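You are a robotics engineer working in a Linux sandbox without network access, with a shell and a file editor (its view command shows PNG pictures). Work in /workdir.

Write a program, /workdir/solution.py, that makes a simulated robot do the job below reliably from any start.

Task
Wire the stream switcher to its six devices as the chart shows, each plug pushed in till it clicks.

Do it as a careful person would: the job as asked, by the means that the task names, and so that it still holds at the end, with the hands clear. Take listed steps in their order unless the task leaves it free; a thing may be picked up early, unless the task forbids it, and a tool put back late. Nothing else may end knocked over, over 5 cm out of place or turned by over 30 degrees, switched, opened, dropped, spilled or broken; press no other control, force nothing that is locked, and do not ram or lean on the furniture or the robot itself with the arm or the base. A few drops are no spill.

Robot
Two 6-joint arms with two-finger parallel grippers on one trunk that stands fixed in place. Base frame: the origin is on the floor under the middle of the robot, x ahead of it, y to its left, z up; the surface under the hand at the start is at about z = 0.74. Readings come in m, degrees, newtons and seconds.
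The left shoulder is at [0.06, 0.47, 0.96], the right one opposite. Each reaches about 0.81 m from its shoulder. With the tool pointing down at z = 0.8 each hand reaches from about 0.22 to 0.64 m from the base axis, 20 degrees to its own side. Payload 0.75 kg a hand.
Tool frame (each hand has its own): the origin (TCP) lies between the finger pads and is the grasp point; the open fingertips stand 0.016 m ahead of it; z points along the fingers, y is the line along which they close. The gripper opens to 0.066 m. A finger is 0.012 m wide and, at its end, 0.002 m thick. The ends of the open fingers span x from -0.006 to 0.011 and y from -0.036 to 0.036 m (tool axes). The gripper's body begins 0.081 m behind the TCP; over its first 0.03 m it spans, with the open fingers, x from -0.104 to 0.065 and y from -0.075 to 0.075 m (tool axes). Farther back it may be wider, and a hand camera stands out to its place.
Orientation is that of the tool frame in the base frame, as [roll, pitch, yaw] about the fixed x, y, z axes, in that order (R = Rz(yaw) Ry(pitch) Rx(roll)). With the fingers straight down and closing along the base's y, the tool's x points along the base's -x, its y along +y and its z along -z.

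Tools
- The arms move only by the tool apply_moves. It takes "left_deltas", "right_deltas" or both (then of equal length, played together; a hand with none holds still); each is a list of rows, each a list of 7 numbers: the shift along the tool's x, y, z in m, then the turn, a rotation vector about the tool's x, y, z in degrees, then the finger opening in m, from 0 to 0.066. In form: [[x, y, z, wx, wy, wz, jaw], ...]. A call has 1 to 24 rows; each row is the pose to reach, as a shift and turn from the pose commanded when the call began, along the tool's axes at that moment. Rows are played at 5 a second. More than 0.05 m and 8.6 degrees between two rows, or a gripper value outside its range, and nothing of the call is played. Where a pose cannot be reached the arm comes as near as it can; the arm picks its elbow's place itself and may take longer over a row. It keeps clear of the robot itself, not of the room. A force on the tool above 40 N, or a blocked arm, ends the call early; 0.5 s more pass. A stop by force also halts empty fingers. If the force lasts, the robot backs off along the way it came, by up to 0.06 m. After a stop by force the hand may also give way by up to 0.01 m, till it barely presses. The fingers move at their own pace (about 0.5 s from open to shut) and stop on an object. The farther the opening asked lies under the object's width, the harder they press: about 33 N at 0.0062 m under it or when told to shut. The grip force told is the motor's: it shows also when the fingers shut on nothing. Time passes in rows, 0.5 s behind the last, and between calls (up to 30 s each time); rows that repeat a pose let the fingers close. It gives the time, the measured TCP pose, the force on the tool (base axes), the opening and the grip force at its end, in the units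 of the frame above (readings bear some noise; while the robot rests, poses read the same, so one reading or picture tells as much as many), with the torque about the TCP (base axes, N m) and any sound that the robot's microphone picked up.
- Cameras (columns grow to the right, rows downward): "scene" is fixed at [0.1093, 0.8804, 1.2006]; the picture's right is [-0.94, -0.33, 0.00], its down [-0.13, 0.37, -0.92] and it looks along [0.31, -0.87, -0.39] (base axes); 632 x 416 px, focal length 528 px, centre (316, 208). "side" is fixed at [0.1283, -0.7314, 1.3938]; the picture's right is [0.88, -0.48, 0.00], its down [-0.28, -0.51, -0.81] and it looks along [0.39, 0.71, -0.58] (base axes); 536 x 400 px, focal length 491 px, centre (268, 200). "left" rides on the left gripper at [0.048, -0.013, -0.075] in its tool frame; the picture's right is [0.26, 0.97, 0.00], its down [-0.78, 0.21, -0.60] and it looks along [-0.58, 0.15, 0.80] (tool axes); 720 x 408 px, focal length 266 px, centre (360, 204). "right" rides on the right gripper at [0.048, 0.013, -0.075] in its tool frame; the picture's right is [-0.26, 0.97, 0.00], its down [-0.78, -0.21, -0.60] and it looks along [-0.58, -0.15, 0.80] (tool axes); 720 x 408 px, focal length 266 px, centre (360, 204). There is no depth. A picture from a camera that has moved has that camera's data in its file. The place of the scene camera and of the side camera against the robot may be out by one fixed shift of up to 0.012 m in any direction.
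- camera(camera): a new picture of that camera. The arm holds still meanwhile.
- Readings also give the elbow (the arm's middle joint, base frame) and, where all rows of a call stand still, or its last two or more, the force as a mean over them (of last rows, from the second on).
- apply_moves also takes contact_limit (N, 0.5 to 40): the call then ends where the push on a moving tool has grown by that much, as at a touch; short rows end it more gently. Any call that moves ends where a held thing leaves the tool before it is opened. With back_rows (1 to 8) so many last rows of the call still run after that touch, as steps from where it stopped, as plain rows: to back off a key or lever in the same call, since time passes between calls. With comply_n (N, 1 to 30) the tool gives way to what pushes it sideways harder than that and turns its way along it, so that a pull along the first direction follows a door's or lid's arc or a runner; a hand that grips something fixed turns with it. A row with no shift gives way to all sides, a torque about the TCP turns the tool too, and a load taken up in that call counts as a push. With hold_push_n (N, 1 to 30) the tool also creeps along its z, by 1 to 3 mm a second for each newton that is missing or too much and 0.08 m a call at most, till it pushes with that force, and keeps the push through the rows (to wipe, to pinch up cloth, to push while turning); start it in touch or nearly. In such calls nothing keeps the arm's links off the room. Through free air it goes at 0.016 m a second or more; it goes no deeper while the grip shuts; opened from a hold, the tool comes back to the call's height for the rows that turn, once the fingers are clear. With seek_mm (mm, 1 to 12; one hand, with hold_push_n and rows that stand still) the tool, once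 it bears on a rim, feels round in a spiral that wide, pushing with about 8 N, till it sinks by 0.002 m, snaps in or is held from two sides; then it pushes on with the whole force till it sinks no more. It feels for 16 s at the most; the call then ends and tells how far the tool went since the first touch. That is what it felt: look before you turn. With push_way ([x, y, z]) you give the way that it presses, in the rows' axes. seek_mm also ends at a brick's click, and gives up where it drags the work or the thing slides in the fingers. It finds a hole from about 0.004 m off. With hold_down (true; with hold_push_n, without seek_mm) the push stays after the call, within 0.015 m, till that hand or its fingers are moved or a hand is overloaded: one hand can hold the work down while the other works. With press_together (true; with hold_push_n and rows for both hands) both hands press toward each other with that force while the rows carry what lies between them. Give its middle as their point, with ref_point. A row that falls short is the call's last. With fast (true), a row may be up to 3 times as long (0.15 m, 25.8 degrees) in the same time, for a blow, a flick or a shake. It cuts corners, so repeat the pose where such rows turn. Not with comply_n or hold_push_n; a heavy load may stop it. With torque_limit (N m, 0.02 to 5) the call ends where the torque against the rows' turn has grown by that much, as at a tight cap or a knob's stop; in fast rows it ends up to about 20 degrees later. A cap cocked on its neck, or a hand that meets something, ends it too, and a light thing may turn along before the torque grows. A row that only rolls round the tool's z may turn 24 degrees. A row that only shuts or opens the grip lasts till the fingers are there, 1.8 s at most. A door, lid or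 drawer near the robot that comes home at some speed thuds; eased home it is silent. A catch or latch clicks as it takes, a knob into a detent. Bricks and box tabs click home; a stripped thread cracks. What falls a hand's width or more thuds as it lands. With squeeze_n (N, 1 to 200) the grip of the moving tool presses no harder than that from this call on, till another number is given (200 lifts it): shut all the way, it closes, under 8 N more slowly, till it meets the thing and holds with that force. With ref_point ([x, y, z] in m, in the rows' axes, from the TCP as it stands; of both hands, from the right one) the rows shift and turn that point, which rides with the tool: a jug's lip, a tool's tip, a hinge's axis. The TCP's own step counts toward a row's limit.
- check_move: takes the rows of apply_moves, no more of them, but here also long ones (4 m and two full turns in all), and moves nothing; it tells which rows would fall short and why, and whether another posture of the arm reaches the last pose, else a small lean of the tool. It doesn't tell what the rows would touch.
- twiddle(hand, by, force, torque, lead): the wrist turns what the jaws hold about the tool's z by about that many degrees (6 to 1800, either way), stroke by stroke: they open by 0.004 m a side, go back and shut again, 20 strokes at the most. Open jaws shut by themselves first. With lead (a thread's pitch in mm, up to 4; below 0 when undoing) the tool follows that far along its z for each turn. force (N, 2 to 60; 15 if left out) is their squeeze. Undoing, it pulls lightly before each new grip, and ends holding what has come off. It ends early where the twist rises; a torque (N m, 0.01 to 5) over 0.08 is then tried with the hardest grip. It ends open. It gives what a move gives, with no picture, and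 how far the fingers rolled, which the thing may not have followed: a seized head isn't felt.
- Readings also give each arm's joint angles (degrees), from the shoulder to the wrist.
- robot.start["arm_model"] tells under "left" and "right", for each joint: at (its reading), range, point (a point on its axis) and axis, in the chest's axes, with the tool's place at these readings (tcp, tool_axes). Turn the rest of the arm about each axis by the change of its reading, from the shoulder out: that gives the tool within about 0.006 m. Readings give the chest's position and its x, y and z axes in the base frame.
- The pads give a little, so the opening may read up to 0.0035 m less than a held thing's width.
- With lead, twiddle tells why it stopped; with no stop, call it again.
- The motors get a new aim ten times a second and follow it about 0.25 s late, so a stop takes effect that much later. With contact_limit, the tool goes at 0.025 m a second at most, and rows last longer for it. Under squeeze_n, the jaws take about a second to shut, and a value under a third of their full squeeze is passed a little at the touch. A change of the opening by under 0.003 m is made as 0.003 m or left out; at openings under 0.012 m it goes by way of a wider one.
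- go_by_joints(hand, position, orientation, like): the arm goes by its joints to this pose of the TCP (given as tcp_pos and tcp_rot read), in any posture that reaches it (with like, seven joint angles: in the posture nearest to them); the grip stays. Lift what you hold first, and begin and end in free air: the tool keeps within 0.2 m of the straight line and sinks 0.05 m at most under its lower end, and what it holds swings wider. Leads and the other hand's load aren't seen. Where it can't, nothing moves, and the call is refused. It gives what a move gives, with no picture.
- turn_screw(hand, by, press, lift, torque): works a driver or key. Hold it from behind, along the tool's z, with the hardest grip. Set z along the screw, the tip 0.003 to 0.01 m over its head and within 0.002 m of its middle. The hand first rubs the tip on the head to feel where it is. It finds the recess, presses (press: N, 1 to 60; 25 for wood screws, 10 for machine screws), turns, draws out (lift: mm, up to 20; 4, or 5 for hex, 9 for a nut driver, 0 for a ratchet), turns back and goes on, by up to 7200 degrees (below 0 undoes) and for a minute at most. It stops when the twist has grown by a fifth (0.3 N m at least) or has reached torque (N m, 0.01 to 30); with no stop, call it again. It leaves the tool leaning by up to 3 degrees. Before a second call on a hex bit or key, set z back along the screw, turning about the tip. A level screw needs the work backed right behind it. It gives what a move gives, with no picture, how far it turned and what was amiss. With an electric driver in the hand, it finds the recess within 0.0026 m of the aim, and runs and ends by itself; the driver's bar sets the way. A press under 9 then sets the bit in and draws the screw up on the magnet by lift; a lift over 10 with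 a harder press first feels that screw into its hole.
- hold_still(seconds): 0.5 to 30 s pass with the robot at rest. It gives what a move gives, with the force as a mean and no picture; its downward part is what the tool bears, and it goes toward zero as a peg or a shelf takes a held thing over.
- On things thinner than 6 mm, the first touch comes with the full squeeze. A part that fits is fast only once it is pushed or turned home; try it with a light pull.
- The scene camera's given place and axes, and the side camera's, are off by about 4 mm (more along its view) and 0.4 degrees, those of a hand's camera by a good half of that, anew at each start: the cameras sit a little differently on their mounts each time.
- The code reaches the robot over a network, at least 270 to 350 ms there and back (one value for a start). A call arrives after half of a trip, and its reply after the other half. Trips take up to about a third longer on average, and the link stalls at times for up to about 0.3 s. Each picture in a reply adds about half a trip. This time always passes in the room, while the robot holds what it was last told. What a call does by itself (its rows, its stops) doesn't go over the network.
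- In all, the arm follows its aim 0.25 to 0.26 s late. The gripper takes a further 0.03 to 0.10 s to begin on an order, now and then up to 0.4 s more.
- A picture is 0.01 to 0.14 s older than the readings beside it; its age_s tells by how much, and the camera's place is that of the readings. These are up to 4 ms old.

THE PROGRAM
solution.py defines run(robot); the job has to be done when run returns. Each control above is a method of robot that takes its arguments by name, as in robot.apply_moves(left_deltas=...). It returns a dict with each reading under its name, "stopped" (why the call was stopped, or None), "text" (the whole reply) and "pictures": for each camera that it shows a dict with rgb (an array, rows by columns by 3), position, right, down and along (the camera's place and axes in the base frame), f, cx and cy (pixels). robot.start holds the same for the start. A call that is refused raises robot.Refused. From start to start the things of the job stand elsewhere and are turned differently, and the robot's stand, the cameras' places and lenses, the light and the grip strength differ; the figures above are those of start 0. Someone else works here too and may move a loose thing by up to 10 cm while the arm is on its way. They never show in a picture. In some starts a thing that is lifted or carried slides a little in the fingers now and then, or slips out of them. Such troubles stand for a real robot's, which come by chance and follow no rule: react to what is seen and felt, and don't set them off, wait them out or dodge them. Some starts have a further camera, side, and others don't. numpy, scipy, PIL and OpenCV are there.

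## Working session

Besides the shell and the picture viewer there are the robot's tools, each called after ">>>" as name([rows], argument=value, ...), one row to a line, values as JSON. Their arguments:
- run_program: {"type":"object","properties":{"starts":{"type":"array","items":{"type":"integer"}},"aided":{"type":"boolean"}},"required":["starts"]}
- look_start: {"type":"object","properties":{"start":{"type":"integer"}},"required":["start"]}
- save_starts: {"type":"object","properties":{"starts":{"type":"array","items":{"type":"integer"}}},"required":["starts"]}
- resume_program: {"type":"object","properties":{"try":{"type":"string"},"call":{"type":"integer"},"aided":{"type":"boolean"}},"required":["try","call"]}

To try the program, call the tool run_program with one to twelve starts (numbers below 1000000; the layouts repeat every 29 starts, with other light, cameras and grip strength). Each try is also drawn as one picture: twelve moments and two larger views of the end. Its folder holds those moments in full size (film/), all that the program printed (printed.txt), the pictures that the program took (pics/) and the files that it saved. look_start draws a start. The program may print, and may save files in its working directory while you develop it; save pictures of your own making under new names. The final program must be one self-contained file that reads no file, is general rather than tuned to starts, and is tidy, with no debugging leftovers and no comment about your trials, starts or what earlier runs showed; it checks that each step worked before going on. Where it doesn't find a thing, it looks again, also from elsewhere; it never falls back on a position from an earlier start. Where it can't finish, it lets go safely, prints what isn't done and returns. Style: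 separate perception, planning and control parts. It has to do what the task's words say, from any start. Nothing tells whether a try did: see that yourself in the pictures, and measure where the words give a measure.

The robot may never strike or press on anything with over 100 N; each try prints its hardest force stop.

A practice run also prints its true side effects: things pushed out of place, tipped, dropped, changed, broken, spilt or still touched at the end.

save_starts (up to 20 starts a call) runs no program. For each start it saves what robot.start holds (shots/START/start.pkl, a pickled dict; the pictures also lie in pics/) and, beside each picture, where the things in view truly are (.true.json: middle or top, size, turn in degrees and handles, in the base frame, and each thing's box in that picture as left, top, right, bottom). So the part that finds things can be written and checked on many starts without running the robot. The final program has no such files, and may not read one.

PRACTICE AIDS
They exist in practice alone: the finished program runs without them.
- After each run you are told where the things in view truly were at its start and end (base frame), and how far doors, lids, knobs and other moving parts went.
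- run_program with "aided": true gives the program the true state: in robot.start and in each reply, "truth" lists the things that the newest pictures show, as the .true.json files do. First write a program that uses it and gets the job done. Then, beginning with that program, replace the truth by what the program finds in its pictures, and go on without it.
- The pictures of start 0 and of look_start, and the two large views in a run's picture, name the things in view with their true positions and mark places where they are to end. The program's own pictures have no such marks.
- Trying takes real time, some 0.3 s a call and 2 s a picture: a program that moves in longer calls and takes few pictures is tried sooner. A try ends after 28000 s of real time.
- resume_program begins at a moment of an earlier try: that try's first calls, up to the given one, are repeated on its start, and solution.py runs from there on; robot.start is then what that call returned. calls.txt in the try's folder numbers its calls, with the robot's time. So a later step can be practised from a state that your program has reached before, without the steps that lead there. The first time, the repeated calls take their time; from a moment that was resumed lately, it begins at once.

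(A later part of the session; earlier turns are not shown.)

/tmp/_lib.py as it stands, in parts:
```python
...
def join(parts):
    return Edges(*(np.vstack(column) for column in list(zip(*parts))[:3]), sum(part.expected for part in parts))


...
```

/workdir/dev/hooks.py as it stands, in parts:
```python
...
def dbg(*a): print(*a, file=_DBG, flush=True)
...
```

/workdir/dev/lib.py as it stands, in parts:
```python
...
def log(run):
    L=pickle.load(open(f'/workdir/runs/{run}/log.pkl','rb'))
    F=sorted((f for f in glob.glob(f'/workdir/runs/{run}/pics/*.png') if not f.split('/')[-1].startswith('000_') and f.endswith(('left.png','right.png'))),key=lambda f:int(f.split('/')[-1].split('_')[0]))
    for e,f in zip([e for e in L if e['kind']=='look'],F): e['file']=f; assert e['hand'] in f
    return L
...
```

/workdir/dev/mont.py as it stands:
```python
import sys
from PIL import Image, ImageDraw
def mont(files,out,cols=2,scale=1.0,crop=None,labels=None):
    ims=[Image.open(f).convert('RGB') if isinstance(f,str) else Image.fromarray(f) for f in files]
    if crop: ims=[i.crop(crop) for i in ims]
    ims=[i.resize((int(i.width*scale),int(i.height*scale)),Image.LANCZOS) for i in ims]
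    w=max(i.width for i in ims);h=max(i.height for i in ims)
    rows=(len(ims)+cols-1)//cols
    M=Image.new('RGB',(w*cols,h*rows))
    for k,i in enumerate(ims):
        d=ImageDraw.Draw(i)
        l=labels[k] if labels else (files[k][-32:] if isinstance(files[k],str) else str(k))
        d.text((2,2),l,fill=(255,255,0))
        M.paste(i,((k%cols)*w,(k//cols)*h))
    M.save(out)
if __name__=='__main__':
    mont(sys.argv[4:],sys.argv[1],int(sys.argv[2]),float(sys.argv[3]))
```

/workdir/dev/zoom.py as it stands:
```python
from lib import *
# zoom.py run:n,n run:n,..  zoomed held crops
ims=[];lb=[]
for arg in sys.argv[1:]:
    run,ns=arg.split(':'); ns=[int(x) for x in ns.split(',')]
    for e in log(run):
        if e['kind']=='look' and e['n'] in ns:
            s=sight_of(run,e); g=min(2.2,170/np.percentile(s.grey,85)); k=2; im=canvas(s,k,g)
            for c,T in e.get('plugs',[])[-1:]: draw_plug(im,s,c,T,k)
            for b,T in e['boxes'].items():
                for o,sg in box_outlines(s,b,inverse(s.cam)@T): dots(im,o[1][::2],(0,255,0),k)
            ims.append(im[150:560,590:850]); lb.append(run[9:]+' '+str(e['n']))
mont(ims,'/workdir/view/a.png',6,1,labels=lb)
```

View /workdir/view/a.png

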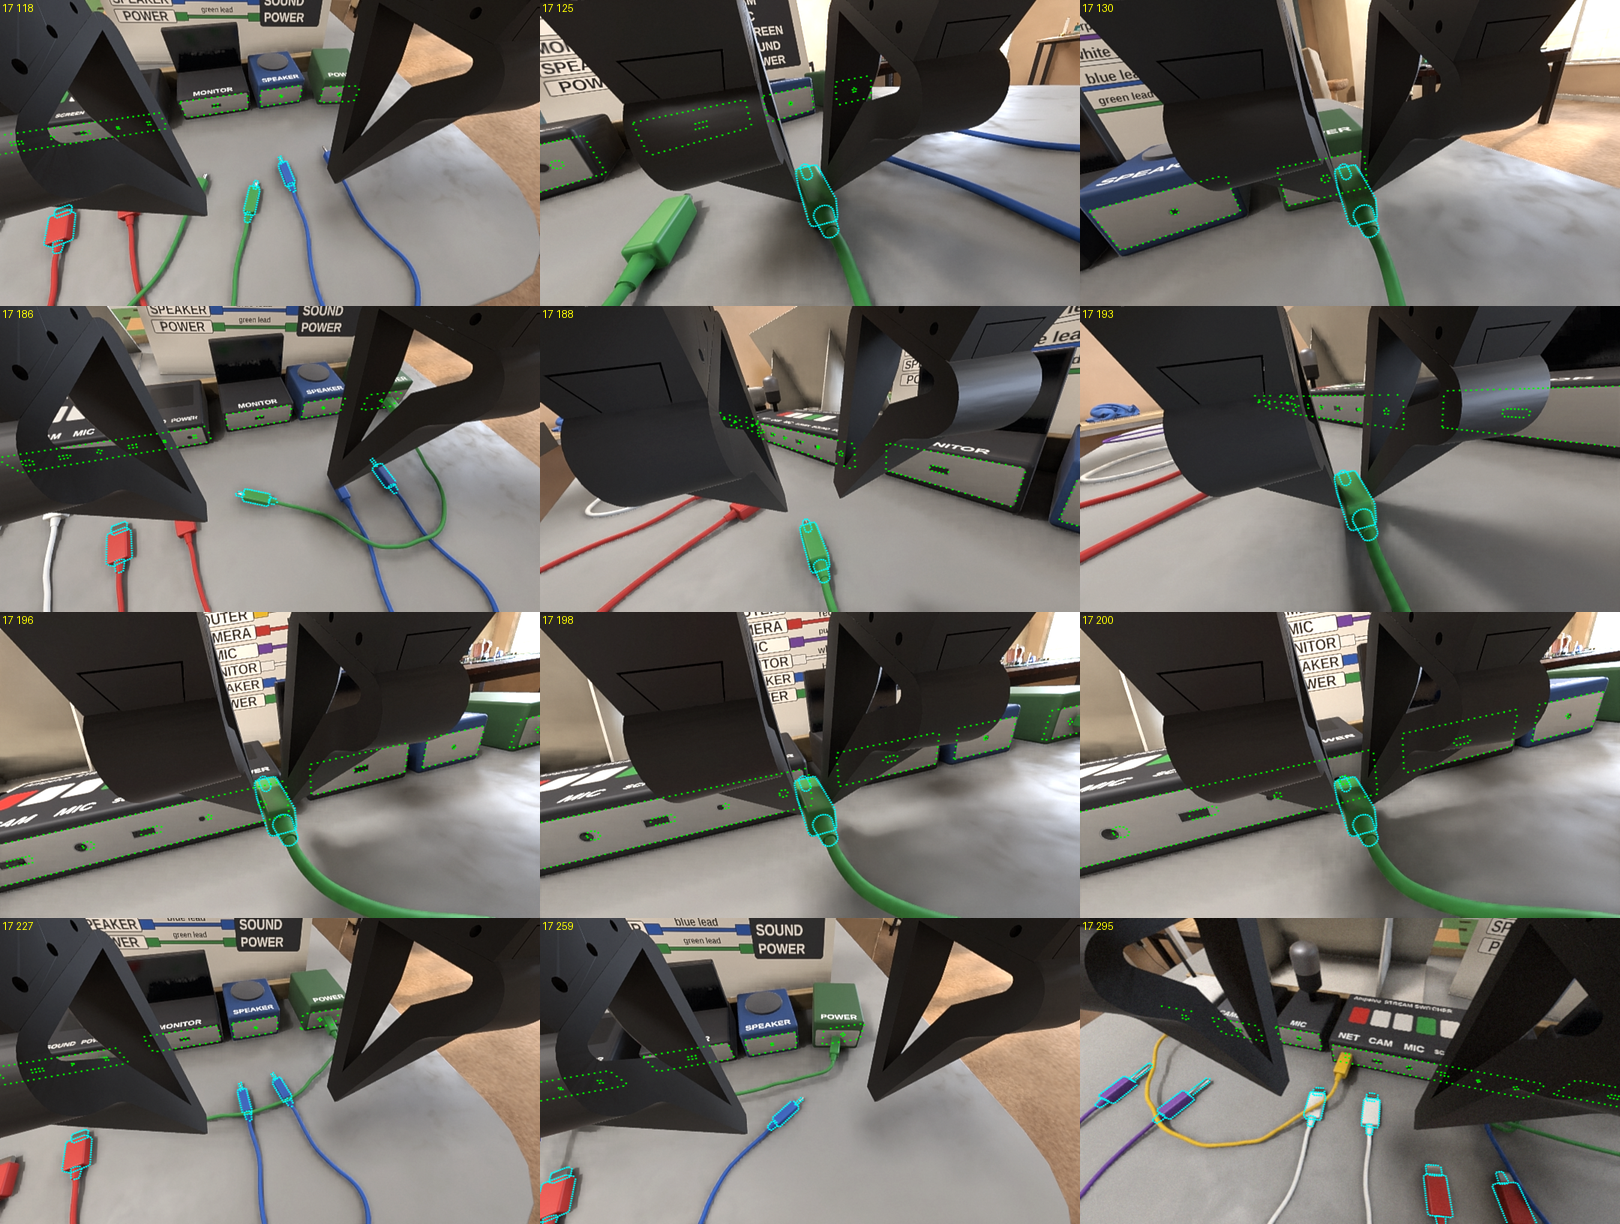

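```bash
cd /workdir; cat > dev/pecks.sh <<'E'
#!/bin/bash
python3 - "$@" <<'P'
import sys,re
for run in sys.argv[1:]:
    print('#####',run); last=None; held=''; out=[]
    def flush():
        global out
        if sum('lined' in o for o in out)>1: print('\n'.join(out))
        out=[]
    for l in open(f'/workdir/runs/{run}/dbg.txt'):
        l=l.rstrip()
        if 'held [' in l: held=l[l.index('{'):]
        if l.startswith('=='): flush(); out=[l[:100]]; last=None
        elif l.startswith('   lined'):
            if last: out[-1]+=' ->'+last
            out.append(l+' '+held); last=None
        elif l.startswith('    push'): last=l[8:]
        elif 'snap' in l: out[-1]+=' SNAP after'+str(last)
    flush()
P
E
chmod +x dev/pecks.sh; dev/pecks.sh 014_start0 014_start17 | sed 's/  */ /g; s/\[ /[/g' | cut -c1-260 | head -75
```

```text
##### 014_start0
== #242 ('switcher', 'yellow') y(488,222,-40) z747 s1.00 left lean28 back18 gap7 pull0 None
 lined h0 [-3.4 -0.4 -0.3][-0. -0.1 0. ] {'swi': 1.0} [553. 29.4 -1.3] held [-9.8 -0.1 20.4][179.7 -28.7 -180. ] s1.00 b0.24 -> 0 ff[0. 0. 0.] fc[3. -1. 0.] [-0.8 -2.1 -1.8][0.3 0. -0.2] u0.0
 lined h0 [-3.8 -0.8 0.3][-0.1 0.1 -0.2] {'swi': 1.0} [552.9 29.4 -1.3] held [-9.8 -0.1 20.4][179.8 -28.7 180. ] s1.00 b0.22 SNAP after 10 ff[12. 0. 1.] fc[14. -1. 1.] [8.4 -0.6 0.3][-0.2 0.3 0.5] in u5.4
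== #342 ('camera', 'red') r(483,3,-3) z746 s1.00 left lean31 back18 gap7 pull0 None
 lined h0 [-2.7 0.7 -0.3][-0. -0. 0.1] {'cam': 1.0} [569.9 319.8 -1.1] held [-8.7 -0.7 21.7][179. -30.7 -178.5] s1.00 b0.25 -> 9 ff[10. 1. 1.] fc[16. 0. -1.] [3. -0.7 1.1][-0.6 -0.1 0.1] u0.0
 lined h0 [-3.5 -0.5 0.8][-0. 0.2 0.2] {'cam': 1.0} [571.3 319.5 -1.2] held [-9. -0.6 21.1][179.7 -29.1 -179.1] s0.95 b0.26 SNAP after 6 ff[8. 0. 2.] fc[10. -1. 3.] [5.3 -0.8 1.2][-0.2 0.2 -0.4] in u2.1
== #395 ('switcher', 'red') r(472,112,-44) z744 s0.97 left lean31 back18 gap7 pull0 None
 lined h0 [-3.3 -0.3 0.7][0.4 -0.1 -0. ] {'swi': 1.0} [553.3 29.6 -1.4] held [-7.7 -0.3 21.6][-178.9 -26.2 -179.6] s1.00 b0.29 -> 6 ff[10. -2. 1.] fc[6. 3. -0.] [-0.4 -1.3 0.6][-0.5 -0.1 0.2] u0.0
 lined h0 [-3.3 0. -0.1][-0.3 -0. -0.1] {'swi': 1.0} [553.6 29.5 -1.3] held [-7.8 -0.3 21.1][-178.6 -24.5 179.9] s1.00 b0.32 SNAP after 10 ff[12. -0. 1.] fc[8. 3. 1.] [6.1 -0.4 0.5][-0.8 -0.2 -0.1] in u2.6
== #452 ('switcher', 'purple') p(525,449,43) z746 s1.00 left lean31 back18 gap2 pull0 None
 lined h0 [-4.3 -0.8 0.5][-0.1 0.2 0.4] {'swi': 1.0} [553.8 29.4 -1.4] held [-12.7 -0.7 23.5][175.2 -29.6 -170. ] s0.49 b-0.02 -> 3 ff[4. 0. 0.] fc[-0. 6. 1.] [-2.8 -2. -1.6][-0.3 0.3 -0.4] u0.0
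 lined h0 [-3.3 -0. -0.2][-0. 0. -0.2] {'swi': 1.0} [553.9 29.2 -1.4] held [-12.6 -0.7 23.4][175.1 -29.6 -169.8] s0.51 b0.01 -> 0 ff[0. 0. 0.] fc[5. -3. 1.] [-3.2 -1.6 -2.3][0.2 0.5 0. ] u0.2
 lined h0.9 [-3. -0.8 0.7][0.1 0. -0.2] {'swi': 1.0} [553.7 29.3 -1.4] held [-12.7 -0.7 23.5][175. -29.6 -169.8] s0.46 b-0.01 -> 0 ff[0. 0. 0.] fc[3. -2. -1.] [-3. -2.7 -1.7][0.1 0.4 -0.2] u0.1
 lined h-0.9 [-3.6 0.4 -0.4][-0.1 -0.1 0.1] {'swi': 1.0} [553.6 29.3 -1.4] held [-12.7 -0.7 23.5][175. -29.7 -169.8] s0.49 b-0.02 -> 0 ff[0. 0. 0.] fc[5. -2. -0.] [-2.7 -1.5 -3. ][0.1 0.3 0.2] u0.9
 lined h0 [-4.1 -0.2 0.5][0.1 -0.4 -0.1] {'swi': 1.0} [553.4 29.4 -1.4] held [-12.6 -0.8 23.4][174.9 -29.4 -169.5] s0.51 b0.03 -> 0 ff[0. 0. 0.] fc[4. -2. -0.] [-2.5 -2.4 -1.5][0.3 0.6 0.1] u0.0
 lined h1.7 [-4.6 -0.2 1.9][-0.2 0. -0. ] {'swi': 1.0} [553.4 29.5 -1.4] held [-12.5 -0.8 23.3][174.9 -29.4 -169.5] s0.51 b0.03 -> 0 ff[0. 0. 0.] fc[3. -1. -1.] [-2.8 -1. -0.4][-0.1 0.6 0. ] u0.0
 lined h-1.7 [-3.7 -0.4 -1.8][0.1 0.2 0.1] {'swi': 1.0} [553.3 29.4 -1.4] held [-12.6 -0.7 23.4][174.9 -29.5 -169.8] s0.50 b0.01 -> 2 ff[2. 0. 0.] fc[-11. 17. 1.] [-2.7 -2.4 -4.2][0.1 0.3 -0.1] u1.0
 lined h0.5 [-4.9 0.3 0.7][0.2 -0.3 -0. ] {'swi': 1.0} [553.5 29.6 -1.4] held [-12.6 -0.8 23.4][175. -29.4 -169.6] s0.51 b0.04 -> 0 ff[0. 0. 0.] fc[4. -2. -1.] [-2.7 -2.5 -1.1][-0. 0.8 -0. ] u0.0
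 lined h-0.5 [-4.6 -0.1 -1.1][-0. 0.1 0.2] {'swi': 1.0} [553.3 29.5 -1.4] held [-12.6 -0.7 23.4][175. -29.6 -169.7] s0.54 b0.02 -> 2 ff[2. 0. 0.] fc[-11. 17. 1.] [-2.8 -2.5 -1.5][-0. 0.5 -0. ] u0.1
 lined h2.5 [-3.7 -0.1 2.6][0. 0.1 0.3] {'swi': 1.0} [553.3 29.6 -1.4] held [-12.7 -0.8 23.5][175. -29.6 -169.7] s0.46 b-0.00
== #594 ('switcher', 'purple') p(468,41,-26) z746 s1.00 left lean31 back18 gap7 pull0 None
 lined h0 [-4.3 -0.2 -0.3][-0.1 0.1 -0.1] {'swi': 1.0} [553.9 29.2 -1.5] held [-9.6 0.5 21.4][-179.7 -32.6 179.5] s0.74 b-0.08 -> 4 ff[6. -1. -0.] fc[-2. 9. 2.] [0.5 -2.2 -1.1][-0.3 0.2 -0. ] u0.2
 lined h0 [-3.8 -0.3 0.2][0.3 0.1 0. ] {'swi': 1.0} [554. 29.4 -1.5] held [-9.6 0.4 21.4][-179.6 -32.6 179.6] s0.77 b-0.07 -> 1 ff[0. 0. 0.] fc[-6. 9. 0.] [0.5 -3.3 0.6][-0.5 0. -0.2] u0.0
 lined h0.9 [-3.5 -0.1 0.3][-0.2 0.1 0.2] {'swi': 1.0} [553.8 29.4 -1.5] held [-9.6 0.4 21.4][-179.9 -32.5 179.6] s0.77 b-0.09 -> 4 ff[6. -1. 0.] fc[2. 7. -1.] [0.4 -3.4 0.8][-0.3 0.1 -0.1] u0.2
 lined h-0.9 [-3.8 -0.2 -1.1][0. 0.2 0.5] {'swi': 1.0} [553.8 29.3 -1.5] held [-9.6 0.5 21.5][-179.7 -32.6 179.4] s0.77 b-0.11 -> 2 ff[2. 0. 0.] fc[0. 1. 1.] [0.5 -2.4 -1.8][0. 0.1 -0.4] u0.0
 lined h0 [-3.6 0.1 0.6][-0. -0.2 -0.5] {'swi': 1.0} [553.7 29.5 -1.5] held [-9.6 0.4 21.4][180. -32.5 179.7] s0.77 b-0.08 -> 2 ff[2. 0. 0.] fc[1. 0. 1.] [0.9 -2.5 -0.4][-0.2 0.1 -0.3] u0.0
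 lined h1.7 [-3.4 -0.1 1.5][-0.1 -0.1 0. ] {'swi': 1.0} [553.7 29.4 -1.5] held [-9.6 0.4 21.4][-179.8 -32.4 179.6] s0.77 b-0.09 -> 6 ff[10. -0. 0.] fc[6. 7. -1.] [1. -1. 1.3][-0.2 0.5 0.5] u0.0
 lined h-1.7 [-4.1 -0.1 -1.5][-0.3 0.1 -0.1] {'swi': 0.9} [553.6 29.5 -1.5] held [-9.5 0.5 21.3][-179.6 -32.4 179.2] s0.77 b-0.08 -> 6 ff[10. -3. -0.] fc[6. 3. 0.] [-1.4 -0.9 -6.4][-0.1 7.6 1.7] u0.0
 lined h0.5 [-3. -0.7 0.3][0. -0.1 -0.1] {'swi': 1.0} [553.5 29.2 -1.5] held [-7.4 0.4 19.1][-178. -39.8 177.1] s0.97 b-0.19 -> 6 ff[10. -3. 0.] fc[13. -3. -2.] [-1.6 -0.8 0.3][-0. -0.3 0.3] u0.0
 lined h-0.5 [-3.9 -0. -0.5][0. -0.2 -0.1] {'swi': 1.0} [553.6 28.9 -1.5] held [-7.5 0.4 19. ][-177.9 -39.3 177.1] s1.00 b-0.17 -> 0 ff[0. 0. 0.] fc[4. -2. -1.] [-2.6 -2.4 -2.2][0.6 0.5 0.4] u0.0
 lined h2.5 [-2.7 0.4 2.3][-0.2 0.1 -0.2] {'swi': 1.0} [553.6 29.2 -1.5] held [-7.5 0.4 19. ][-177.9 -39.3 177.2] s1.00 b-0.18 SNAP after 14 ff[12. -1. -0.] fc[9. -1. 1.] [22.8 1.4 1.2][-0.4 -0.1 0.3] in u4.2
== #727 ('switcher', 'white') w(392,85,79) z743 s0.84 right lean46 back24 gap7 pull0 None
 lined h0 [-3.5 -1. -0.1][0.1 -0.1 0. ] {'swi': 1.0} [553.3 29.2 -1.4] held [-4.1 -0.1 27.4][179.6 -46.2 179.9] s0.86 b0.46 -> 6 ff[10. 3. -1.] fc[10. 1. -2.] [-1.7 2. -0.3][-0.7 -0.2 0.5] u0.0
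 lined h0 [-2.4 -0.4 0.4][-0.1 -0.2 -0.7] {'swi': 0.9} [554.8 27.5 -1.1] held [-4.1 -0.1 27.5][179.5 -46.1 -179.8] s0.86 b0.47 -> 7 ff[10. 1. -0.] fc[4. -12. 0.] [2.8 1.1 0. ][0.2 0. 0.7] u0.0
 lined h0.9 [-3.6 -0.1 1.3][0.1 0. 0.1] {'swi': 0.9} [554.6 28. -1.2] held [-4.1 -0.1 27.5][179.5 -46.1 -179.8] s0.92 b0.46 SNAP after 8 ff[10. 4. -1.] fc[16. 10. -4.] [4.1 1.1 0.1][0.1 0.2 0.5] in u0.5
##### 014_start17
== #118 ('power', 'green') g(411,-198,-24) z746 s1.00 right lean31 back18 gap7 pull0 None
 lined h0 [-3.6 0.2 -0.3][0.2 -0.3 0.3] {'pow': 0.9} [544.8 -378.8 -10.2] held [-8.7 -0.1 20.9][-179.4 -29.9 179.8] s0.97 b-0.05 -> 5 ff[6. -1. 0.] fc[4. -1. 2.] [1.1 -3.8 0.7][0. 0.2 -3.9] u0.0
 lined h0 [-2.1 0.6 -0.6][0.1 0. -0.3] {'pow': 0.7} [548.7 -380.6 -7.9] held [-8.8 -0.2 21. ][-179.9 -30. -180. ] s0.95 b-0.03 -> 0 ff[0. 0. 0.] fc[4. -0. -2.] [0.5 1.2 -2.8][-0.6 0.4 -0.2] u0.0
 lined h0.9 [-4. -0.3 0.1][0.2 -0.3 -0.1] {'pow': 0.7} [548.9 -381.2 -8.2] held [-8.8 -0.2 20.9][179.7 -29.8 -179.9] s0.93 b-0.08 -> 0 ff[0. 0. 0.] fc[5. 1. 1.] [-0.2 2.8 -0.7][-0.1 0.4 0. ] u0.0
 lined h-0.9 [-3.6 0.7 -0.7][-0.3 0.2 -0.2] {'pow': 1.0} [548.7 -384.3 -8.2] held [-8.8 -0.3 20.9][179.7 -29.9 -179.8] s0.93 b-0.11 SNAP after 13 ff[8. 1. 2.] fc[6. -1. 2.] [8.7 -12.7 -0.7][0. -0.3 -2. ] in u3.1
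== #347 ('switcher', 'purple') p(458,326,-19) z748 s0.94 left lean19 back18 gap2 pull51 None
 lined h0 [-4. -0.9 -0.2][-0.1 -0. 0.3] {'swi': 0.8} [548.3 43.2 -0.4] held [-17.1 0.6 18.3][-179.5 -16.9 179.2] s0.98 b1.05 -> 7 ff[10. -3. 0.] fc[12. -3. 0.] [2.6 0.4 -1.3][-0.2 0.2 0.9] u0.0
 lined h0 [-3.6 -0.5 -0.1][-0.2 -0. -0.2] {'swi': 0.8} [549.2 41. -0.2] held [-17.1 0.8 18.1][-179.2 -16.6 178.9] s0.93 b1.14 -> 6 ff[10. -1. 1.] fc[7. 4. -2.] [2.7 -1.1 -0.3][-0. 0.4 0. ] u0.0
 lined h0.9 [-4.3 -0.2 0.2][0.2 -0.1 -0.2] {'swi': 0.8} [549.4 41.2 -0.3] held [-17.1 0.5 18.2][-179.3 -16.7 179.5] s0.96 b1.13 -> 6 ff[10. -3. 1.] fc[18. -11. -0.] [2.7 -0.6 1.1][-0.4 0.5 0.9] u0.0
 lined h-0.9 [-3.6 -0.3 -1.2][-0.3 0. 0.1] {'swi': 0.8} [549.4 41. -0.2] held [-16.9 0.6 18.1][-179.4 -16.5 179.1] s0.91 b1.12 -> 8 ff[12. -4. 1.] fc[4. 8. -1.] [3.5 -1.5 -2.5][-0.7 0.6 0.8] in u0.3
 lined h0 [-4.5 -0.2 -0.3][-0.2 0.2 0.3] {'swi': 0.8} [549.1 41.1 -0.1] held [-15.9 0.3 16.3][-178.9 -14.8 179.4] s0.98 b0.88 slid -> 6 ff[10. -3. 1.] fc[4. 6. 0.] [1.4 -0.3 -0.7][-0.4 0.4 0.6] u0.0
 lined h1.7 [-3.5 0.5 1.1][-0. 0.3 0.2] {'swi': 0.8} [548.8 40.6 -0.2] held [-15.9 0.5 16.3][-179.7 -14.5 179.1] s0.98 b0.90 -> 6 ff[10. -3. 1.] fc[5. 2. -0.] [2.2 -1.1 0.8][-0.4 0.3 0.3] u0.0
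 lined h-1.7 [-3.9 0.6 -1.7][-0.8 -0.2 -0. ] {'swi': 0.8} [548.8 41.2 -0.2] held [-15.6 0.3 15.8][-178.7 -14.6 179.3] s0.96 b0.99 -> 6 ff[10. -3. 0.] fc[12. -3. -1.] [2. -1.6 -2.3][-0.4 0.4 0.3] u0.0
 lined h0.5 [-4. -0.5 0.7][-0.4 -0.1 0.2] {'swi': 0.8} [548.8 42.2 -0.2] held [-15.6 0.2 15.9][-178.5 -14.4 179.5] s0.94 b0.96 -> 7 ff[10. -1. 0.] fc[2. 10. -1.] [1.9 0. -0. ][-0.2 1. 0.9] u0.0
 lined h-0.5 [-3.6 0.6 -0.7][-0.3 0.2 0.3] {'swi': 0.8} [549.2 41.7 -0.2] held [-15.4 0.3 15.7][-178.8 -14.1 179.2] s0.98 b0.99 -> 7 ff[10. 2. 0.] fc[13. 2. -2.] [2.4 1. -1.1][-0.5 0.1 -0. ] u0.0
 lined h2.5 [-4.4 0. 2.3][-0. 0.1 0.2] {'swi': 0.9} [549. 40.8 -0.1] held [-15.5 0.1 15.7][-179.2 -13.6 180. ] s0.96 b0.99
== #573 ('switcher', 'purple') p(456,49,-46) z747 s1.00 left lean31 back18 gap7 pull0 None
 lined h0 [-3.8 -0.8 0.6][-0.2 0.1 -0.2] {'swi': 0.8} [549.5 39.7 -0.3] held [-11.4 0.2 21.9][179. -32.7 179.5] s0.97 b-0.10 -> 5 ff[8. -2. -0.] fc[-0. 2. 1.] [0.3 -3.2 0.1][-0.3 0.1 -0.3] u0.8
 lined h0 [-3.9 -0.9 0.4][0.2 0.1 -0.2] {'swi': 0.8} [549.8 39.6 -0.4] held [-11.5 0.3 21.9][179.3 -32.7 179.3] s0.97 b-0.12 -> 5 ff[8. -2. 1.] fc[-1. 6. 4.] [2.6 -3.9 2.9][-0.4 -0.8 -0.1] u0.0
 lined h0.9 [-3.6 0.4 0.5][-0.1 -0.2 0.3] {'swi': 0.9} [551.3 37.5 -1. ] held [-11.4 0.3 21.9][179.4 -32.6 179.2] s0.97 b-0.10 -> 3 ff[4. 0. 0.] fc[4. 1. 1.] [0.7 -2.2 2.4][-0.2 0.1 -0.6] u0.0
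 lined h-0.9 [-3.6 -0.6 -0.3][0. -0.3 0.2] {'swi': 0.8} [551.6 37.3 -1. ] held [-11.4 0.3 21.8][179.2 -32.5 179.3] s0.97 b-0.10 -> 6 ff[10. -3. 0.] fc[7. 2. -0.] [-0.8 -0.8 -2.2][-0.5 0.3 0. ] u0.0
 lined h0 [-3. 0.2 -0.8][0. 0. 0.1] {'swi': 0.9} [550.2 35.2 -0.5] held [-11.4 0.4 21.9][179.6 -32.5 178.8] s0.97 b-0.12 -> 20 ff[20. -0. 0.] fc[5. 14. 8.] [25.2 -0.6 1.5][-2.5 1.1 -0.2] in u0.0
 lined h1.7 [0. 4.1 -0.5][0.1 0.5 0.7] {'swi': 0} [549.5 33.6 -0.2] held [-9.3 -0.3 18.8][178.7 -33.8 179.3] s1.00 b-0.43
== #851 ('switcher', 'red') r(499,57,-39) z745 s1.00 left lean31 back28 gap2 pull0 None
 lined h0 [-56.7 -19.4 -3. ][-0.9 0.4 -4.7] {'swi': 0} [566.1 29.2 -12.8] held [-16.5 -0.3 30.4][179.6 -40.9 179.8] s0.90 b0.09
 lined h0 [-67.2 -8. -1.8][0.1 0.2 -2.5] {'swi': 0} [566.1 29.2 -12.8] held [-16.8 -0.2 30.2][178.8 -40.8 178.9] s1.00 b0.08
 lined h0.9 [-73.4 -1.3 -0.8][-0.1 0.5 -1. ] {'swi': 0} [566.1 29.2 -12.8] held [-16.5 -0.2 30. ][180. -41. 178.3] s1.00 b0.09
 lined h-0.9 [-73.9 0.1 -1.4][0. 0.3 -0.2] {'swi': 0} [566.1 29.2 -12.8] held [-16.8 -0. 30.2][-179.6 -40.8 177.8] s0.96 b0.08
 lined h0 [-78.6 -2.5 0.7][-0.7 0.5 -0.5] {'swi': 0} [566.1 29.2 -12.8] held [-17.6 0.2 30.2][-179.3 -39.5 178.4] s0.96 b0.04 slid
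 lined h1.7 [-78.2 -0.7 2.1][-0.3 0.1 -0.2] {'swi': 0} [566.1 29.2 -12.8] held [-17.5 0.2 30.3][-179.1 -39.6 178.6] s0.92 b0.04
 lined h-1.7 [-79.4 -0.4 0.5][-0.4 -0.1 -0.1] {'swi': 0} [566.1 29.2 -12.8] held [-17.5 0.2 30.4][-179.1 -39.7 178.8] s0.92 b0.03
 lined h0.5 [-67. 6.7 5.1][-0.4 -1.4 0.8] {'swi': 0.7} [570.9 31. -10.3] held [-16.5 -0.4 30.1][179.8 -41.7 179.2] s1.00 b-0.01
 lined h-0.5 [-67.5 8.9 0.3][0.4 -0.3 1.6] {'swi': 0} [570.9 31. -10.3] held [-16. -0.5 30.4][179.9 -42.6 178.8] s1.00 b-0.03
 lined h2.5 [-43.1 16.2 -2.9][1. 0.5 3.8] {'swi': 0} [562.3 31.5 -3.9] held [-16.1 -0.4 31.4][-179.3 -43. -180. ] s0.95 b0.03 slid
```

```bash
cd /workdir; awk '/#64[0-9] |#65[0-9] |#66[0-9] |#67[0-9] |#68[0-9] /{p=1} p&&/== #690/{exit} p' runs/014_start17/dbg.txt | sed 's/  */ /g; s/\[ /[/g' | cut -c1-170 | head -100
```

```text
 #640 t828 la [499.9 54.8 775.2] F[-8.1, 6.3, 4.9] w12.8 
 push 2 ff[2. 0. 0.] fc[-1. 3. -2.] [1.9 -0. -0.4][0.2 0.4 -0.1] u0.2
 #641 t829 la [503.4 55.3 776.8] F[-8.9, 7.6, 1.2] w12.8 
 look 642 {'swi': 1.0} [549.1 33.6 -0.1] held [-11.4 0.3 21.9][179.4 -32.7 179.1] s0.92 b-0.13
 push 3 ff[4. 0. 0.] fc[0. 1. 2.] [5.6 0.7 1.3][-0.1 0.5 -0.2] u0.0
 #643 t831 la [506.5 55.3 776.8] F[-11.0, 9.1, 0.6] w12.8 
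 push 4 ff[4. -1. -0.] fc[2. -0. 2.] [8.8 0.8 1.3][-0.3 0.3 -0. ] in u3.2
 #644 t832 la [508.5 54.9 776.5] F[-12.7, 11.5, 3.5] w12.8 
 push 5 ff[4. -1. -1.] fc[4. -2. -1.] [10.8 0.5 1.1][-0.3 0.2 0.1] in u5.2
 #645 t833 la [509.6 55. 776.5] F[-15.3, 10.1, 4.5] w12.8 
 look 646 {'swi': 1.0} [549.3 33.9 -0.2] held [-11.4 0.3 21.9][179.1 -32.7 179.3] s0.97 b-0.08
 push 6 ff[4. 0. -1.] fc[7. -1. -2.] [11.5 0.3 1.2][-0.3 0.4 0.1] in u0.0
 #647 t835 la [510.3 54.7 776.9] F[-15.7, 10.7, 5.4] w12.8 
 push 7 ff[4. 1. -0.] fc[7. -2. -3.] [12.2 0.2 1.2][-0.1 0.5 0.2] in u0.7
 #648 t836 la [510.5 54.6 776.9] F[-9.2, 2.5, 2.5] w12.8 
 push 8 ff[6. 2. 0.] fc[1. 7. 0.] [12.4 0.2 1.2][-0. 0.5 0.3] in u0.9
 #649 t837 la [512. 54.8 776.6] F[-15.2, 9.8, 1.9] w12.8 
 push 9 ff[8. -1. 0.] fc[7. -1. 1.] [14. 0.3 1.2][-0.1 0.2 0.2] in u2.4
 #650 t838 la [514.1 54.7 776.5] F[-15.8, 9.9, 2.1] w12.8 
 push 10 ff[8. -1. -0.] fc[7. -1. 1.] [16.1 0. 1.3][-0.3 -0. 0. ] in u4.5
 #651 t839 la [515.7 54.7 776.5] F[-19.9, 13.5, 3.7] w12.8 
 look 652 {'swi': 1.0} [549.2 33.7 -0.2] held [-11.4 0.3 21.9][179. -32.7 179.3] s0.97 b-0.06
 push 11 ff[8. -0. -0.] fc[11. -4. -1.] [17.8 0.1 1.5][-0.4 -0.1 -0. ] in u0.0
 #653 t841 la [515.9 54.5 776.9] F[-20.8, 11.8, 3.0] w12.8 
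 push 12 ff[8. 1. -0.] fc[12. -3. -0.] [17.9 0.1 1.3][-0.1 0.3 0. ] in u0.2
 #654 t843 la [516. 54.7 776.9] F[-22.9, 9.2, 2.6] w12.8 
 push 13 ff[10. 3. -0.] fc[14. -0. 0.] [18. 0.3 1.3][-0.1 0.4 0.1] in u0.3
 #655 t844 la [516. 54.6 776.8] F[-19.3, 2.8, 3.7] w12.8 
 push 14 ff[12. 3. -0.] fc[11. 6. -1.] [18. 0.3 1.2][-0.1 0.4 0.2] in u0.3
 #656 t845 la [516.1 54.5 776.8] F[-24.2, 8.8, 3.8] w12.8 
 push 15 ff[14. 0. -0.] fc[16. 0. -1.] [18.1 0.2 1.1][-0.1 0.5 0.2] in u0.4
 #657 t847 la [516.3 54.4 776.6] F[-30.4, 13.8, 3.9] w12.8 
 push 16 ff[16. 0. 0.] fc[22. -5. -1.] [18.3 0. 0.9][-0.1 0.5 0.1] in u0.6
 #658 t848 la [517.1 54.3 776.3] F[-22.7, 1.4, 2.5] w12.8 
 push 17 ff[18. 2. 0.] fc[14. 8. 0.] [19.1 0. 0.6][-0.5 0.5 0.3] in u1.4
 #659 t850 la [517.6 54.3 776.3] F[-33.7, 11.2, 2.8] w12.8 
 push 18 ff[20. -1. 0.] fc[25. -2. 0.] [19.6 0. 0.6][-0.6 0.5 0.4] in u1.9
 #660 t852 la [518.4 54.1 776.2] F[-30.8, 9.6, 2.6] w12.8 
 push 19 ff[20. -0. 0.] fc[22. -1. 0.] [20.4 0.4 0.5][-0.4 0.5 0.9] in u2.7
 #661 t854 la [527.1 54.7 776.3] F[-13.2, -5.1, -4.6] w12.8 
 look 662 {'swi': 1.0} [549.5 33.6 -0.2] held [-9.1 -0.6 18.6][177.1 -33.9 -179.6] s0.95 b-0.40 slid
 push 20 ff[20. -0. 0.] fc[5. 14. 8.] [25.2 -0.6 1.5][-2.5 1.1 -0.2] in u0.0
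 #663 t856 la [528.6 54.2 775.4] F[-0.5, 0.6, 1.6] w12.8 STOP 6 (left hand): the force on the tool passed its limit at 40 N (the readings are from after the stop); the co
 #664 t859 la [502.2 61.3 774.5] F[15.8, -12.0, -6.0] w12.8 
 #665 t861 la [499.5 60. 774.7] F[-13.0, 14.5, 7.6] w12.8 
 look 666 {'swi': 0} [549.5 33.6 -0.2] held [-9.3 -0.3 18.8][178.7 -33.8 179.3] s1.00 b-0.43
 #667 t864 la [500.7 60.3 774.1] F[-17.2, 18.0, 10.5] w13.0 
 #668 t866 la [500.9 59.9 774. ] F[-18.0, 20.7, 9.7] w13.0 
 #669 t869 la [501.6 58.2 773.3] F[-18.4, 19.5, 9.1] w13.0 
 #670 t871 la [501.6 58.4 773.4] F[-16.1, 20.4, 7.6] w13.0 
 lined h1.7 [0. 4.1 -0.5][0.1 0.5 0.7]
 #671 t873 la [505.1 53.9 773.5] F[-16.6, 18.9, 7.5] w13.0 
 look 672 {'swi': 0} [549.5 33.6 -0.2] held [-9.6 -0.2 18.1][179.4 -32. 178.3] s0.89 b-0.39
 push 0 ff[0. 0. 0.] fc[0. 2. 0.] [3.4 -0.2 1.3][0.3 -1.3 1.2] u3.5
 #673 t875 la [507.2 52.3 773.9] F[-15.7, 17.4, 8.8] w13.1 
 look 674 {'swi': 0} [549.5 33.6 -0.2] held [-9.7 -0.1 17.8][180. -31.6 177.4] s0.82 b-0.41
 push 1 ff[0. 0. 0.] fc[-0. 3. -1.] [5.3 -2.3 1. ][0.3 -0.1 0.8] u5.7
 #675 t876 la [507.2 52.3 773.8] F[2.9, -6.7, 3.4] w13.1 
 #676 t879 la [505.8 53.8 774.1] F[15.6, -11.2, -6.2] w13.0 
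 #677 t880 la [479.5 71.2 778.5] F[14.1, -13.0, -11.3] w13.0 
 look 678 {'swi': 0} [549.5 33.6 -0.2] held [-9. -0.5 19.1][178.5 -35.4 -179.9] s0.95 b-0.50
 #679 t882 la [477.4 59.6 776.8] F[-11.9, 16.4, 0.5] w12.8 
 look 680 {'swi': 0} [549.5 33.6 -0.2] held [-9.1 -0.3 19.3][178.2 -35.7 179.6] s0.97 b-0.54
!! #680 setback ('switcher', 'purple') the socket is not where it was seen
 #681 t884 la [445.5 71. 789.3] F[11.4, -12.0, -13.1] w13.0 
 look 682 {'swi': 0.16, 'rou': 0.73, 'cam': 1.0, 'mic': 0.0, 'mon': 0.3} held [-6.1 -1.1 20.2][177.4 -45.6 -178.9] s1.00 b-0.38 slid
 #683 t887 la [442.8 67.2 771.5] F[-5.1, 4.8, 11.5] w13.0 
 #684 t888 la [443.7 66.5 767. ] F[-18.7, 23.4, 26.3] w13.2 
 #685 t889 la [443.4 66.6 767.2] F[-1.8, -2.6, 3.3] w13.1 STOP 1 (left hand): the force on the tool passed its limit at 40 N (the readings are from after the stop); the c
 #686 t891 la [443.5 66.9 767.9] F[0.6, -0.5, 0.0] w25.0 
 #687 t893 la [417. 65.7 788.3] F[4.2, -8.1, -5.9] w25.0 
 #688 t894 la [416.6 66.5 885.7] F[-1.1, 0.5, -4.6] w66.0 
 map r(444,-45,9) r(433,25,6) p(460,60,0) w(446,122,8) w(462,-18,-19) | r>ca2.7 r>sw3.7 p>sw-5.3 w>sw2.7 w>mo1.0
 #689 t897 lg [388.1 -0.5 898.6] F[-11.8, 14.7, -1.6] w66.0 
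 look 690 {'swi': 0.09} 
 map r(433,26,6)* r(443,-44,10)* p(473,76,4)* w(461,-19,-19)* w(446,122,8) | r>ca2.7 r>sw5.7 p>sw-5.3 w>sw2.7 w>mo1.0
```

```bash
cd /workdir/dev; python3 - <<'E'
from lib import *
L=log('014_start17')
for e in L:
    if e['kind']=='call' and e['n'] in (660,661,663,664,70): print(e['n'], e['reply'].get('heard'), [l for l in e['reply']['text'].split('\n') if not l.startswith(('right','chest'))],'\n')
E
python3 zoom.py 014_start17:642,652,662,666,678,682; sed -n '660,668p' ../runs/014_start17/calls.txt | cut -c1-250
```

```text
70 snap ['time: 89.6', 'left_tcp_pos: [0.5446, 0.4376, 0.7786]', 'left_tcp_rot: [-178.9, 22.4, -177.8]', 'left_contact_force: [-21.4, 0.1, -0.6]', 'left_moment: [-0.09, 0.28, -0.07]', 'left_gripper_width: 0.0148', 'left_grasp_force: 33.1', 'left_joint angles: [4.4, 31.5, 0.0, 106.1, -4.0, 20.1, 9.8]', 'left_elbow: [0.267, 0.4541, 1.1851]', "left joints allow a turn about the tool's z of: [180.0, -160.0]", 'heard: snap'] 

660 None ['time: 851.5', 'left_tcp_pos: [0.5201, 0.0591, 0.7757]', 'left_tcp_rot: [179.4, 31.3, -179.4]', 'left_contact_force: [-30.8, 9.6, 2.6]', 'left_moment: [0.07, 0.16, 0.14]', 'left_gripper_width: 0.0128', 'left_grasp_force: 33.5', 'left_joint angles: [49.3, 54.9, 0.0, 62.4, -33.4, 47.0, 69.7]', 'left_elbow: [0.2419, 0.2578, 1.084]', "left joints allow a turn about the tool's z of: [240.0, -100.0]", 'stops so far: 2, the hardest at 40 N'] 

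661 None ['time: 853.5', 'left_tcp_pos: [0.5289, 0.0598, 0.7759]', 'left_tcp_rot: [-179.6, 32.0, -179.1]', 'left_contact_force: [-13.2, -5.1, -4.6]', 'left_moment: [-0.04, 0.43, 0.02]', 'left_gripper_width: 0.0128', 'left_grasp_force: 32.8', 'left_joint angles: [48.5, 55.4, 0.0, 61.5, -33.6, 46.0, 69.4]', 'left_elbow: [0.2461, 0.2601, 1.081]', "left joints allow a turn about the tool's z of: [240.0, -100.0]", 'stops so far: 2, the hardest at 40 N'] 

663 None ['time: 856.3', 'left_tcp_pos: [0.5304, 0.0593, 0.7755]', 'left_tcp_rot: [179.0, 32.4, -179.7]', 'left_contact_force: [-0.5, 0.6, 1.6]', 'left_moment: [-0.08, -0.27, 0.03]', 'left_gripper_width: 0.0128', 'left_grasp_force: 32.9', 'left_joint angles: [48.8, 56.2, 0.0, 60.1, -34.3, 47.4, 69.3]', 'left_elbow: [0.2461, 0.258, 1.0769]', "left joints allow a turn about the tool's z of: [240.0, -100.0]", 'stops so far: 3, the hardest at 40 N', 'stopped in row 6 (left hand): the force on the tool passed its limit at 40 N (the readings are from after the stop); the commanded pose is now the measured one'] 

664 None ['time: 859.0', 'left_tcp_pos: [0.5038, 0.0667, 0.7744]', 'left_tcp_rot: [178.0, 33.8, -179.6]', 'left_contact_force: [15.8, -12.0, -6.0]', 'left_moment: [0.05, 0.03, -0.22]', 'left_gripper_width: 0.0128', 'left_grasp_force: 33.0', 'left_joint angles: [51.0, 52.1, 0.0, 69.5, -40.1, 45.0, 77.6]', 'left_elbow: [0.2321, 0.258, 1.097]', "left joints allow a turn about the tool's z of: [250.0, -90.0]", 'stops so far: 3, the hardest at 40 N'] 

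660 851.5 s apply_moves
661 853.5 s apply_moves
662 853.9 s camera
663 856.3 s apply_moves
664 859.0 s apply_moves
665 861.0 s apply_moves
666 861.3 s camera
667 864.0 s apply_moves
668 866.5 s apply_moves
```

View /workdir/view/a.png

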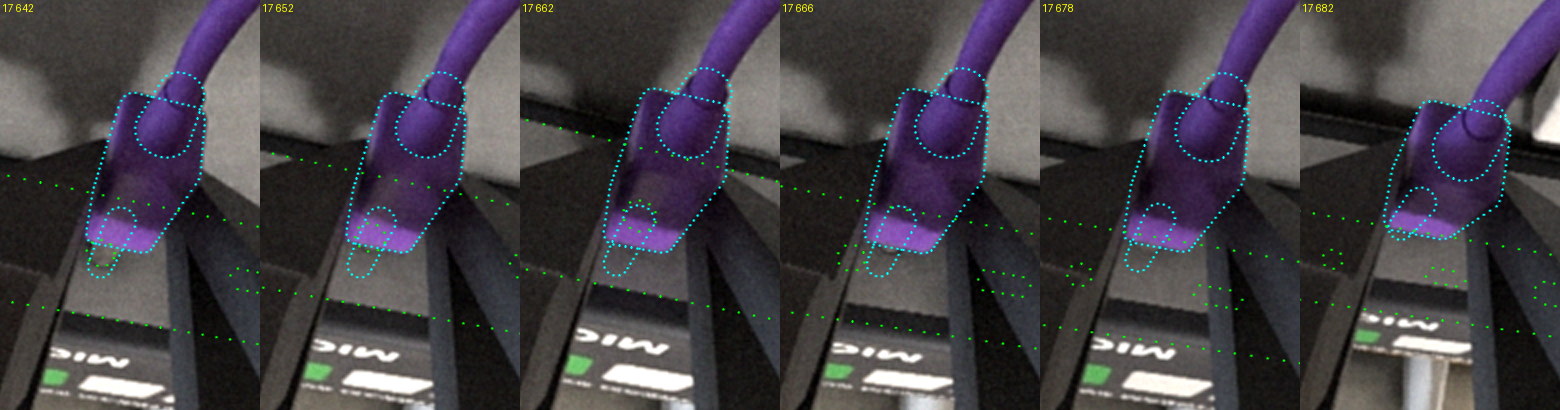

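```bash
cd /workdir; python3 - <<'E'
import re
for run in ('014_start0','014_start17','013_start0','013_start17'):
    cur=None; tr=[]
    for l in open(f'runs/{run}/dbg.txt'):
        if l.startswith('=='): cur=l[3:42]
        if l.startswith('   lined'): tr=[]
        m=re.match(r'\s+push (\d+) ff\[(.*?)\] fc\[(.*?)\] \[(.*?)\]\[(.*?)\].*u(.*)',l)
        if m: ff=float(m[2].split()[0]); fc=float(m[3].split()[0]); o=[float(x) for x in m[4].split()]; tr.append(f"{o[0]:.1f}({float(m[6]):.0f}):{ff:.0f}/{fc:.0f}"); last=o
        m=re.match(r'\s+#\d+ t\S+ \w\w \[(.*?)\]',l)
        if m:
            p=[float(x) for x in m[1].split()]
            if 'snap' in l and tr: print(run[9:],cur,' '.join(tr[-7:]),f'jump {p[0]-pp[0]:.1f}', last[1:])
            pp=p
E
```

```text
0 #50 ('switcher', 'blue') b(496,-301,-8) 4.3(1):4/7 7.2(4):6/0 8.1(5):6/2 8.2(5):6/6 8.7(5):8/10 9.4(6):10/13 9.3(0):12/14 jump 4.3 [-0.4, 0.5]
0 #87 ('speaker', 'blue') b(467,-326,-64) 8.5(5):2/9 9.0(6):2/9 9.5(0):4/4 9.5(0):4/7 9.6(0):6/7 9.7(0):8/11 11.2(2):10/8 jump 1.9 [-0.4, 1.3]
0 #124 ('power', 'green') g(520,-194,-5)  7.5(4):4/7 3.8(0):4/7 4.0(0):4/11 4.6(1):6/9 6.5(3):8/9 6.7(3):8/13 7.0(3):10/16 jump 3.5 [-7.8, 0.6]
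0 #196 ('router', 'yellow') y(493,298,-6) 11.4(3):4/2 13.0(5):4/10 13.5(5):4/12 14.1(6):6/11 10.7(0):8/14 11.2(0):10/14 13.0(2):12/14 jump 2.0 [-8.7, -0.7]
0 #242 ('switcher', 'yellow') y(488,222,- 6.0(3):4/5 7.0(4):4/9 7.3(4):4/10 7.6(5):6/2 8.0(5):8/7 8.1(5):10/12 8.4(5):12/14 jump 3.9 [-0.6, 0.3]
0 #301 ('monitor', 'white') w(467,32,-7)  0.1(1):4/3 1.4(0):6/5 2.7(0):6/4 3.1(0):6/10 3.8(0):8/9 4.2(0):10/10 4.5(1):12/12 jump 3.6 [0.0, 0.3]
0 #342 ('camera', 'red') r(483,3,-3) z746 0.3(0):0/8 0.4(0):0/9 1.7(0):2/2 2.1(1):2/12 3.1(0):4/6 3.3(0):6/13 5.3(2):8/10 jump 1.7 [-0.8, 1.2]
0 #395 ('switcher', 'red') r(472,112,-44) 0.0(0):4/-2 0.7(1):6/11 2.1(0):6/9 2.5(0):6/12 2.7(1):8/12 3.4(0):10/6 6.1(3):12/8 jump 1.8 [-0.4, 0.5]
0 #542 ('mic', 'purple') p(494,375,58) z7 17.7(6):6/9 19.3(0):8/8 19.5(0):8/13 19.8(1):10/10 20.3(1):12/17 21.1(2):14/17 24.8(0):16/12 jump 3.6 [4.0, 1.1]
0 #594 ('switcher', 'purple') p(468,41,-2 15.1(4):4/4 15.6(4):4/6 15.9(5):6/9 16.3(5):8/12 16.7(5):10/11 18.5(0):12/6 22.8(4):12/9 jump 2.9 [1.4, 1.2]
0 #727 ('switcher', 'white') w(392,85,79) -0.2(0):2/1 0.7(0):4/-1 1.0(0):4/5 1.3(1):6/-0 1.6(1):8/9 3.6(0):10/9 4.1(0):10/16 jump 3.9 [1.1, 0.1]
17 #39 ('router', 'yellow') y(507,303,14)  4.4(1):2/8 5.2(2):2/4 7.3(4):4/4 7.7(4):4/11 8.3(5):6/10 8.7(5):8/13 9.3(6):10/13 jump 3.5 [-1.0, 0.2]
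17 #76 ('switcher', 'yellow') y(521,222,-3 6.6(1):6/10 6.9(1):6/10 5.3(0):8/2 9.7(4):8/4 10.6(5):8/8 10.9(6):8/9 11.1(6):10/10 jump 3.0 [6.1, 0.7]
17 #118 ('power', 'green') g(411,-198,-24) 3.9(1):2/7 5.1(2):4/4 5.3(2):4/11 8.5(5):6/2 5.3(0):6/4 6.1(1):6/9 8.7(3):8/6 jump 1.3 [-12.7, -0.7]
17 #186 ('switcher', 'green') g(444,-119,6 0.9(0):6/-1 1.7(0):6/5 2.1(0):6/7 2.7(0):6/5 3.5(1):6/3 3.9(0):8/12 4.4(0):10/9 jump 3.0 [-0.6, 0.5]
17 #227 ('switcher', 'blue') b(463,-236,2) 1.1(0):0/6 1.1(0):2/2 7.2(0):4/2 8.7(2):4/10 9.6(2):4/4 9.7(3):4/6 10.1(3):6/8 jump 3.9 [0.4, 0.0]
17 #259 ('speaker', 'blue') b(467,-292,-58 7.6(4):2/3 8.1(5):2/5 8.6(5):4/7 8.5(0):6/3 9.0(0):6/5 9.7(1):8/7 11.3(3):10/7 jump 2.0 [-0.7, 0.5]
17 #530 ('mic', 'purple') p(443,404,54) z7 17.5(4):4/10 18.1(5):4/11 18.6(5):6/9 18.6(5):8/13 19.0(6):10/12 18.7(0):12/19 24.2(5):14/12 jump 4.3 [0.0, 3.8]
17 #742 ('camera', 'red') r(413,19,2) z744 0.7(0):2/7 2.0(0):4/4 2.5(0):4/5 2.7(1):6/13 3.7(0):8/14 4.2(0):10/15 6.8(3):12/14 jump 1.1 [0.4, 1.8]
```

```bash
cd /workdir; ls shots/0 shots/0/pics; python3 - <<'E'
import json
d=json.load(open('/workdir/shots/3/pics/000_scene.true.json'))
print(json.dumps(d)[:2500])
E
```

```text
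shots/0:
pics
start.pkl

shots/0/pics:
000_left.json
000_left.png
000_left.true.json
000_right.json
000_right.png
000_right.true.json
000_scene.json
000_scene.png
000_scene.true.json
000_side.json
000_side.png
000_side.true.json
{"time_s": 0.0, "things": [{"name": "yellow lead", "centre": [0.301, 0.224, 0.743], "corners": [[0.386, 0.278, 0.746], [0.233, 0.245, 0.742], [0.245, 0.182, 0.742], [0.4, 0.209, 0.746]], "top_z": 0.746, "box": [293, 255, 377, 297]}, {"name": "yellow plug", "centre": [0.413, 0.283, 0.746], "size": [0.016, 0.013, 0.057], "yaw": -78.0, "tilt": 90, "foot_top_z": [0.74, 0.753], "box": [266, 288, 295, 299]}, {"name": "yellow plug", "centre": [0.427, 0.215, 0.746], "size": [0.016, 0.013, 0.057], "yaw": -78.0, "tilt": 90, "foot_top_z": [0.74, 0.753], "box": [265, 261, 293, 271]}, {"name": "red lead", "centre": [0.319, -0.032, 0.743], "corners": [[0.41, 0.009, 0.746], [0.254, -0.002, 0.742], [0.257, -0.067, 0.742], [0.417, -0.06, 0.746]], "top_z": 0.746, "box": [301, 179, 371, 207]}, {"name": "red plug", "centre": [0.435, 0.012, 0.746], "size": [0.02, 0.012, 0.053], "yaw": -85.0, "tilt": 90, "foot_top_z": [0.74, 0.752], "box": [278, 196, 301, 205]}, {"name": "red plug", "centre": [0.443, -0.058, 0.746], "size": [0.02, 0.012, 0.053], "yaw": -86.0, "tilt": 90, "foot_top_z": [0.74, 0.752], "box": [280, 177, 301, 186]}, {"name": "purple lead", "centre": [0.289, 0.384, 0.743], "corners": [[0.377, 0.433, 0.747], [0.222, 0.408, 0.742], [0.231, 0.344, 0.742], [0.388, 0.364, 0.747]], "top_z": 0.747, "box": [288, 320, 383, 376]}, {"name": "purple plug", "centre": [0.412, 0.439, 0.747], "size": [0.014, 0.014, 0.074], "yaw": -81.0, "tilt": 90, "foot_top_z": [0.74, 0.754], "box": [245, 362, 288, 373]}, {"name": "purple plug", "centre": [0.423, 0.37, 0.747], "size": [0.014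, 0.014, 0.074], "yaw": -81.0, "tilt": 90, "foot_top_z": [0.74, 0.754], "box": [247, 326, 288, 337]}, {"name": "white lead", "centre": [0.376, 0.078, 0.743], "corners": [[0.443, 0.152, 0.746], [0.31, 0.089, 0.742], [0.337, 0.019, 0.742], [0.475, 0.09, 0.746]], "top_z": 0.746, "box": [267, 204, 343, 244]}, {"name": "white plug", "centre": [0.465, 0.164, 0.746], "size": [0.02, 0.012, 0.053], "yaw": -62.0, "tilt": 90, "foot_top_z": [0.74, 0.752], "box": [253, 240, 277, 253]}, {"name": "white plug", "centre": [0.498, 0.102, 0.746], "size": [0.02, 0.012, 0.053], "yaw": -62.0, "tilt": 90, "foot_top_z": [0.74, 0.752], "box": [244, 219, 268, 232]}, {"name": "blue lead", "centre": [0.371, -0.234, 0.743], "corners": [[0.336, -0.174, 0.742], [0.31, -0.251, 0.742], [0.441, -0.308, 0.746], [0.469, -0.246, 0.746]], "top_z": 0.746, "box": [291, 126, 350, 159]}, {"name": "blue plug", "centre": [0.495, -0.257, 0.746], "size": [
```

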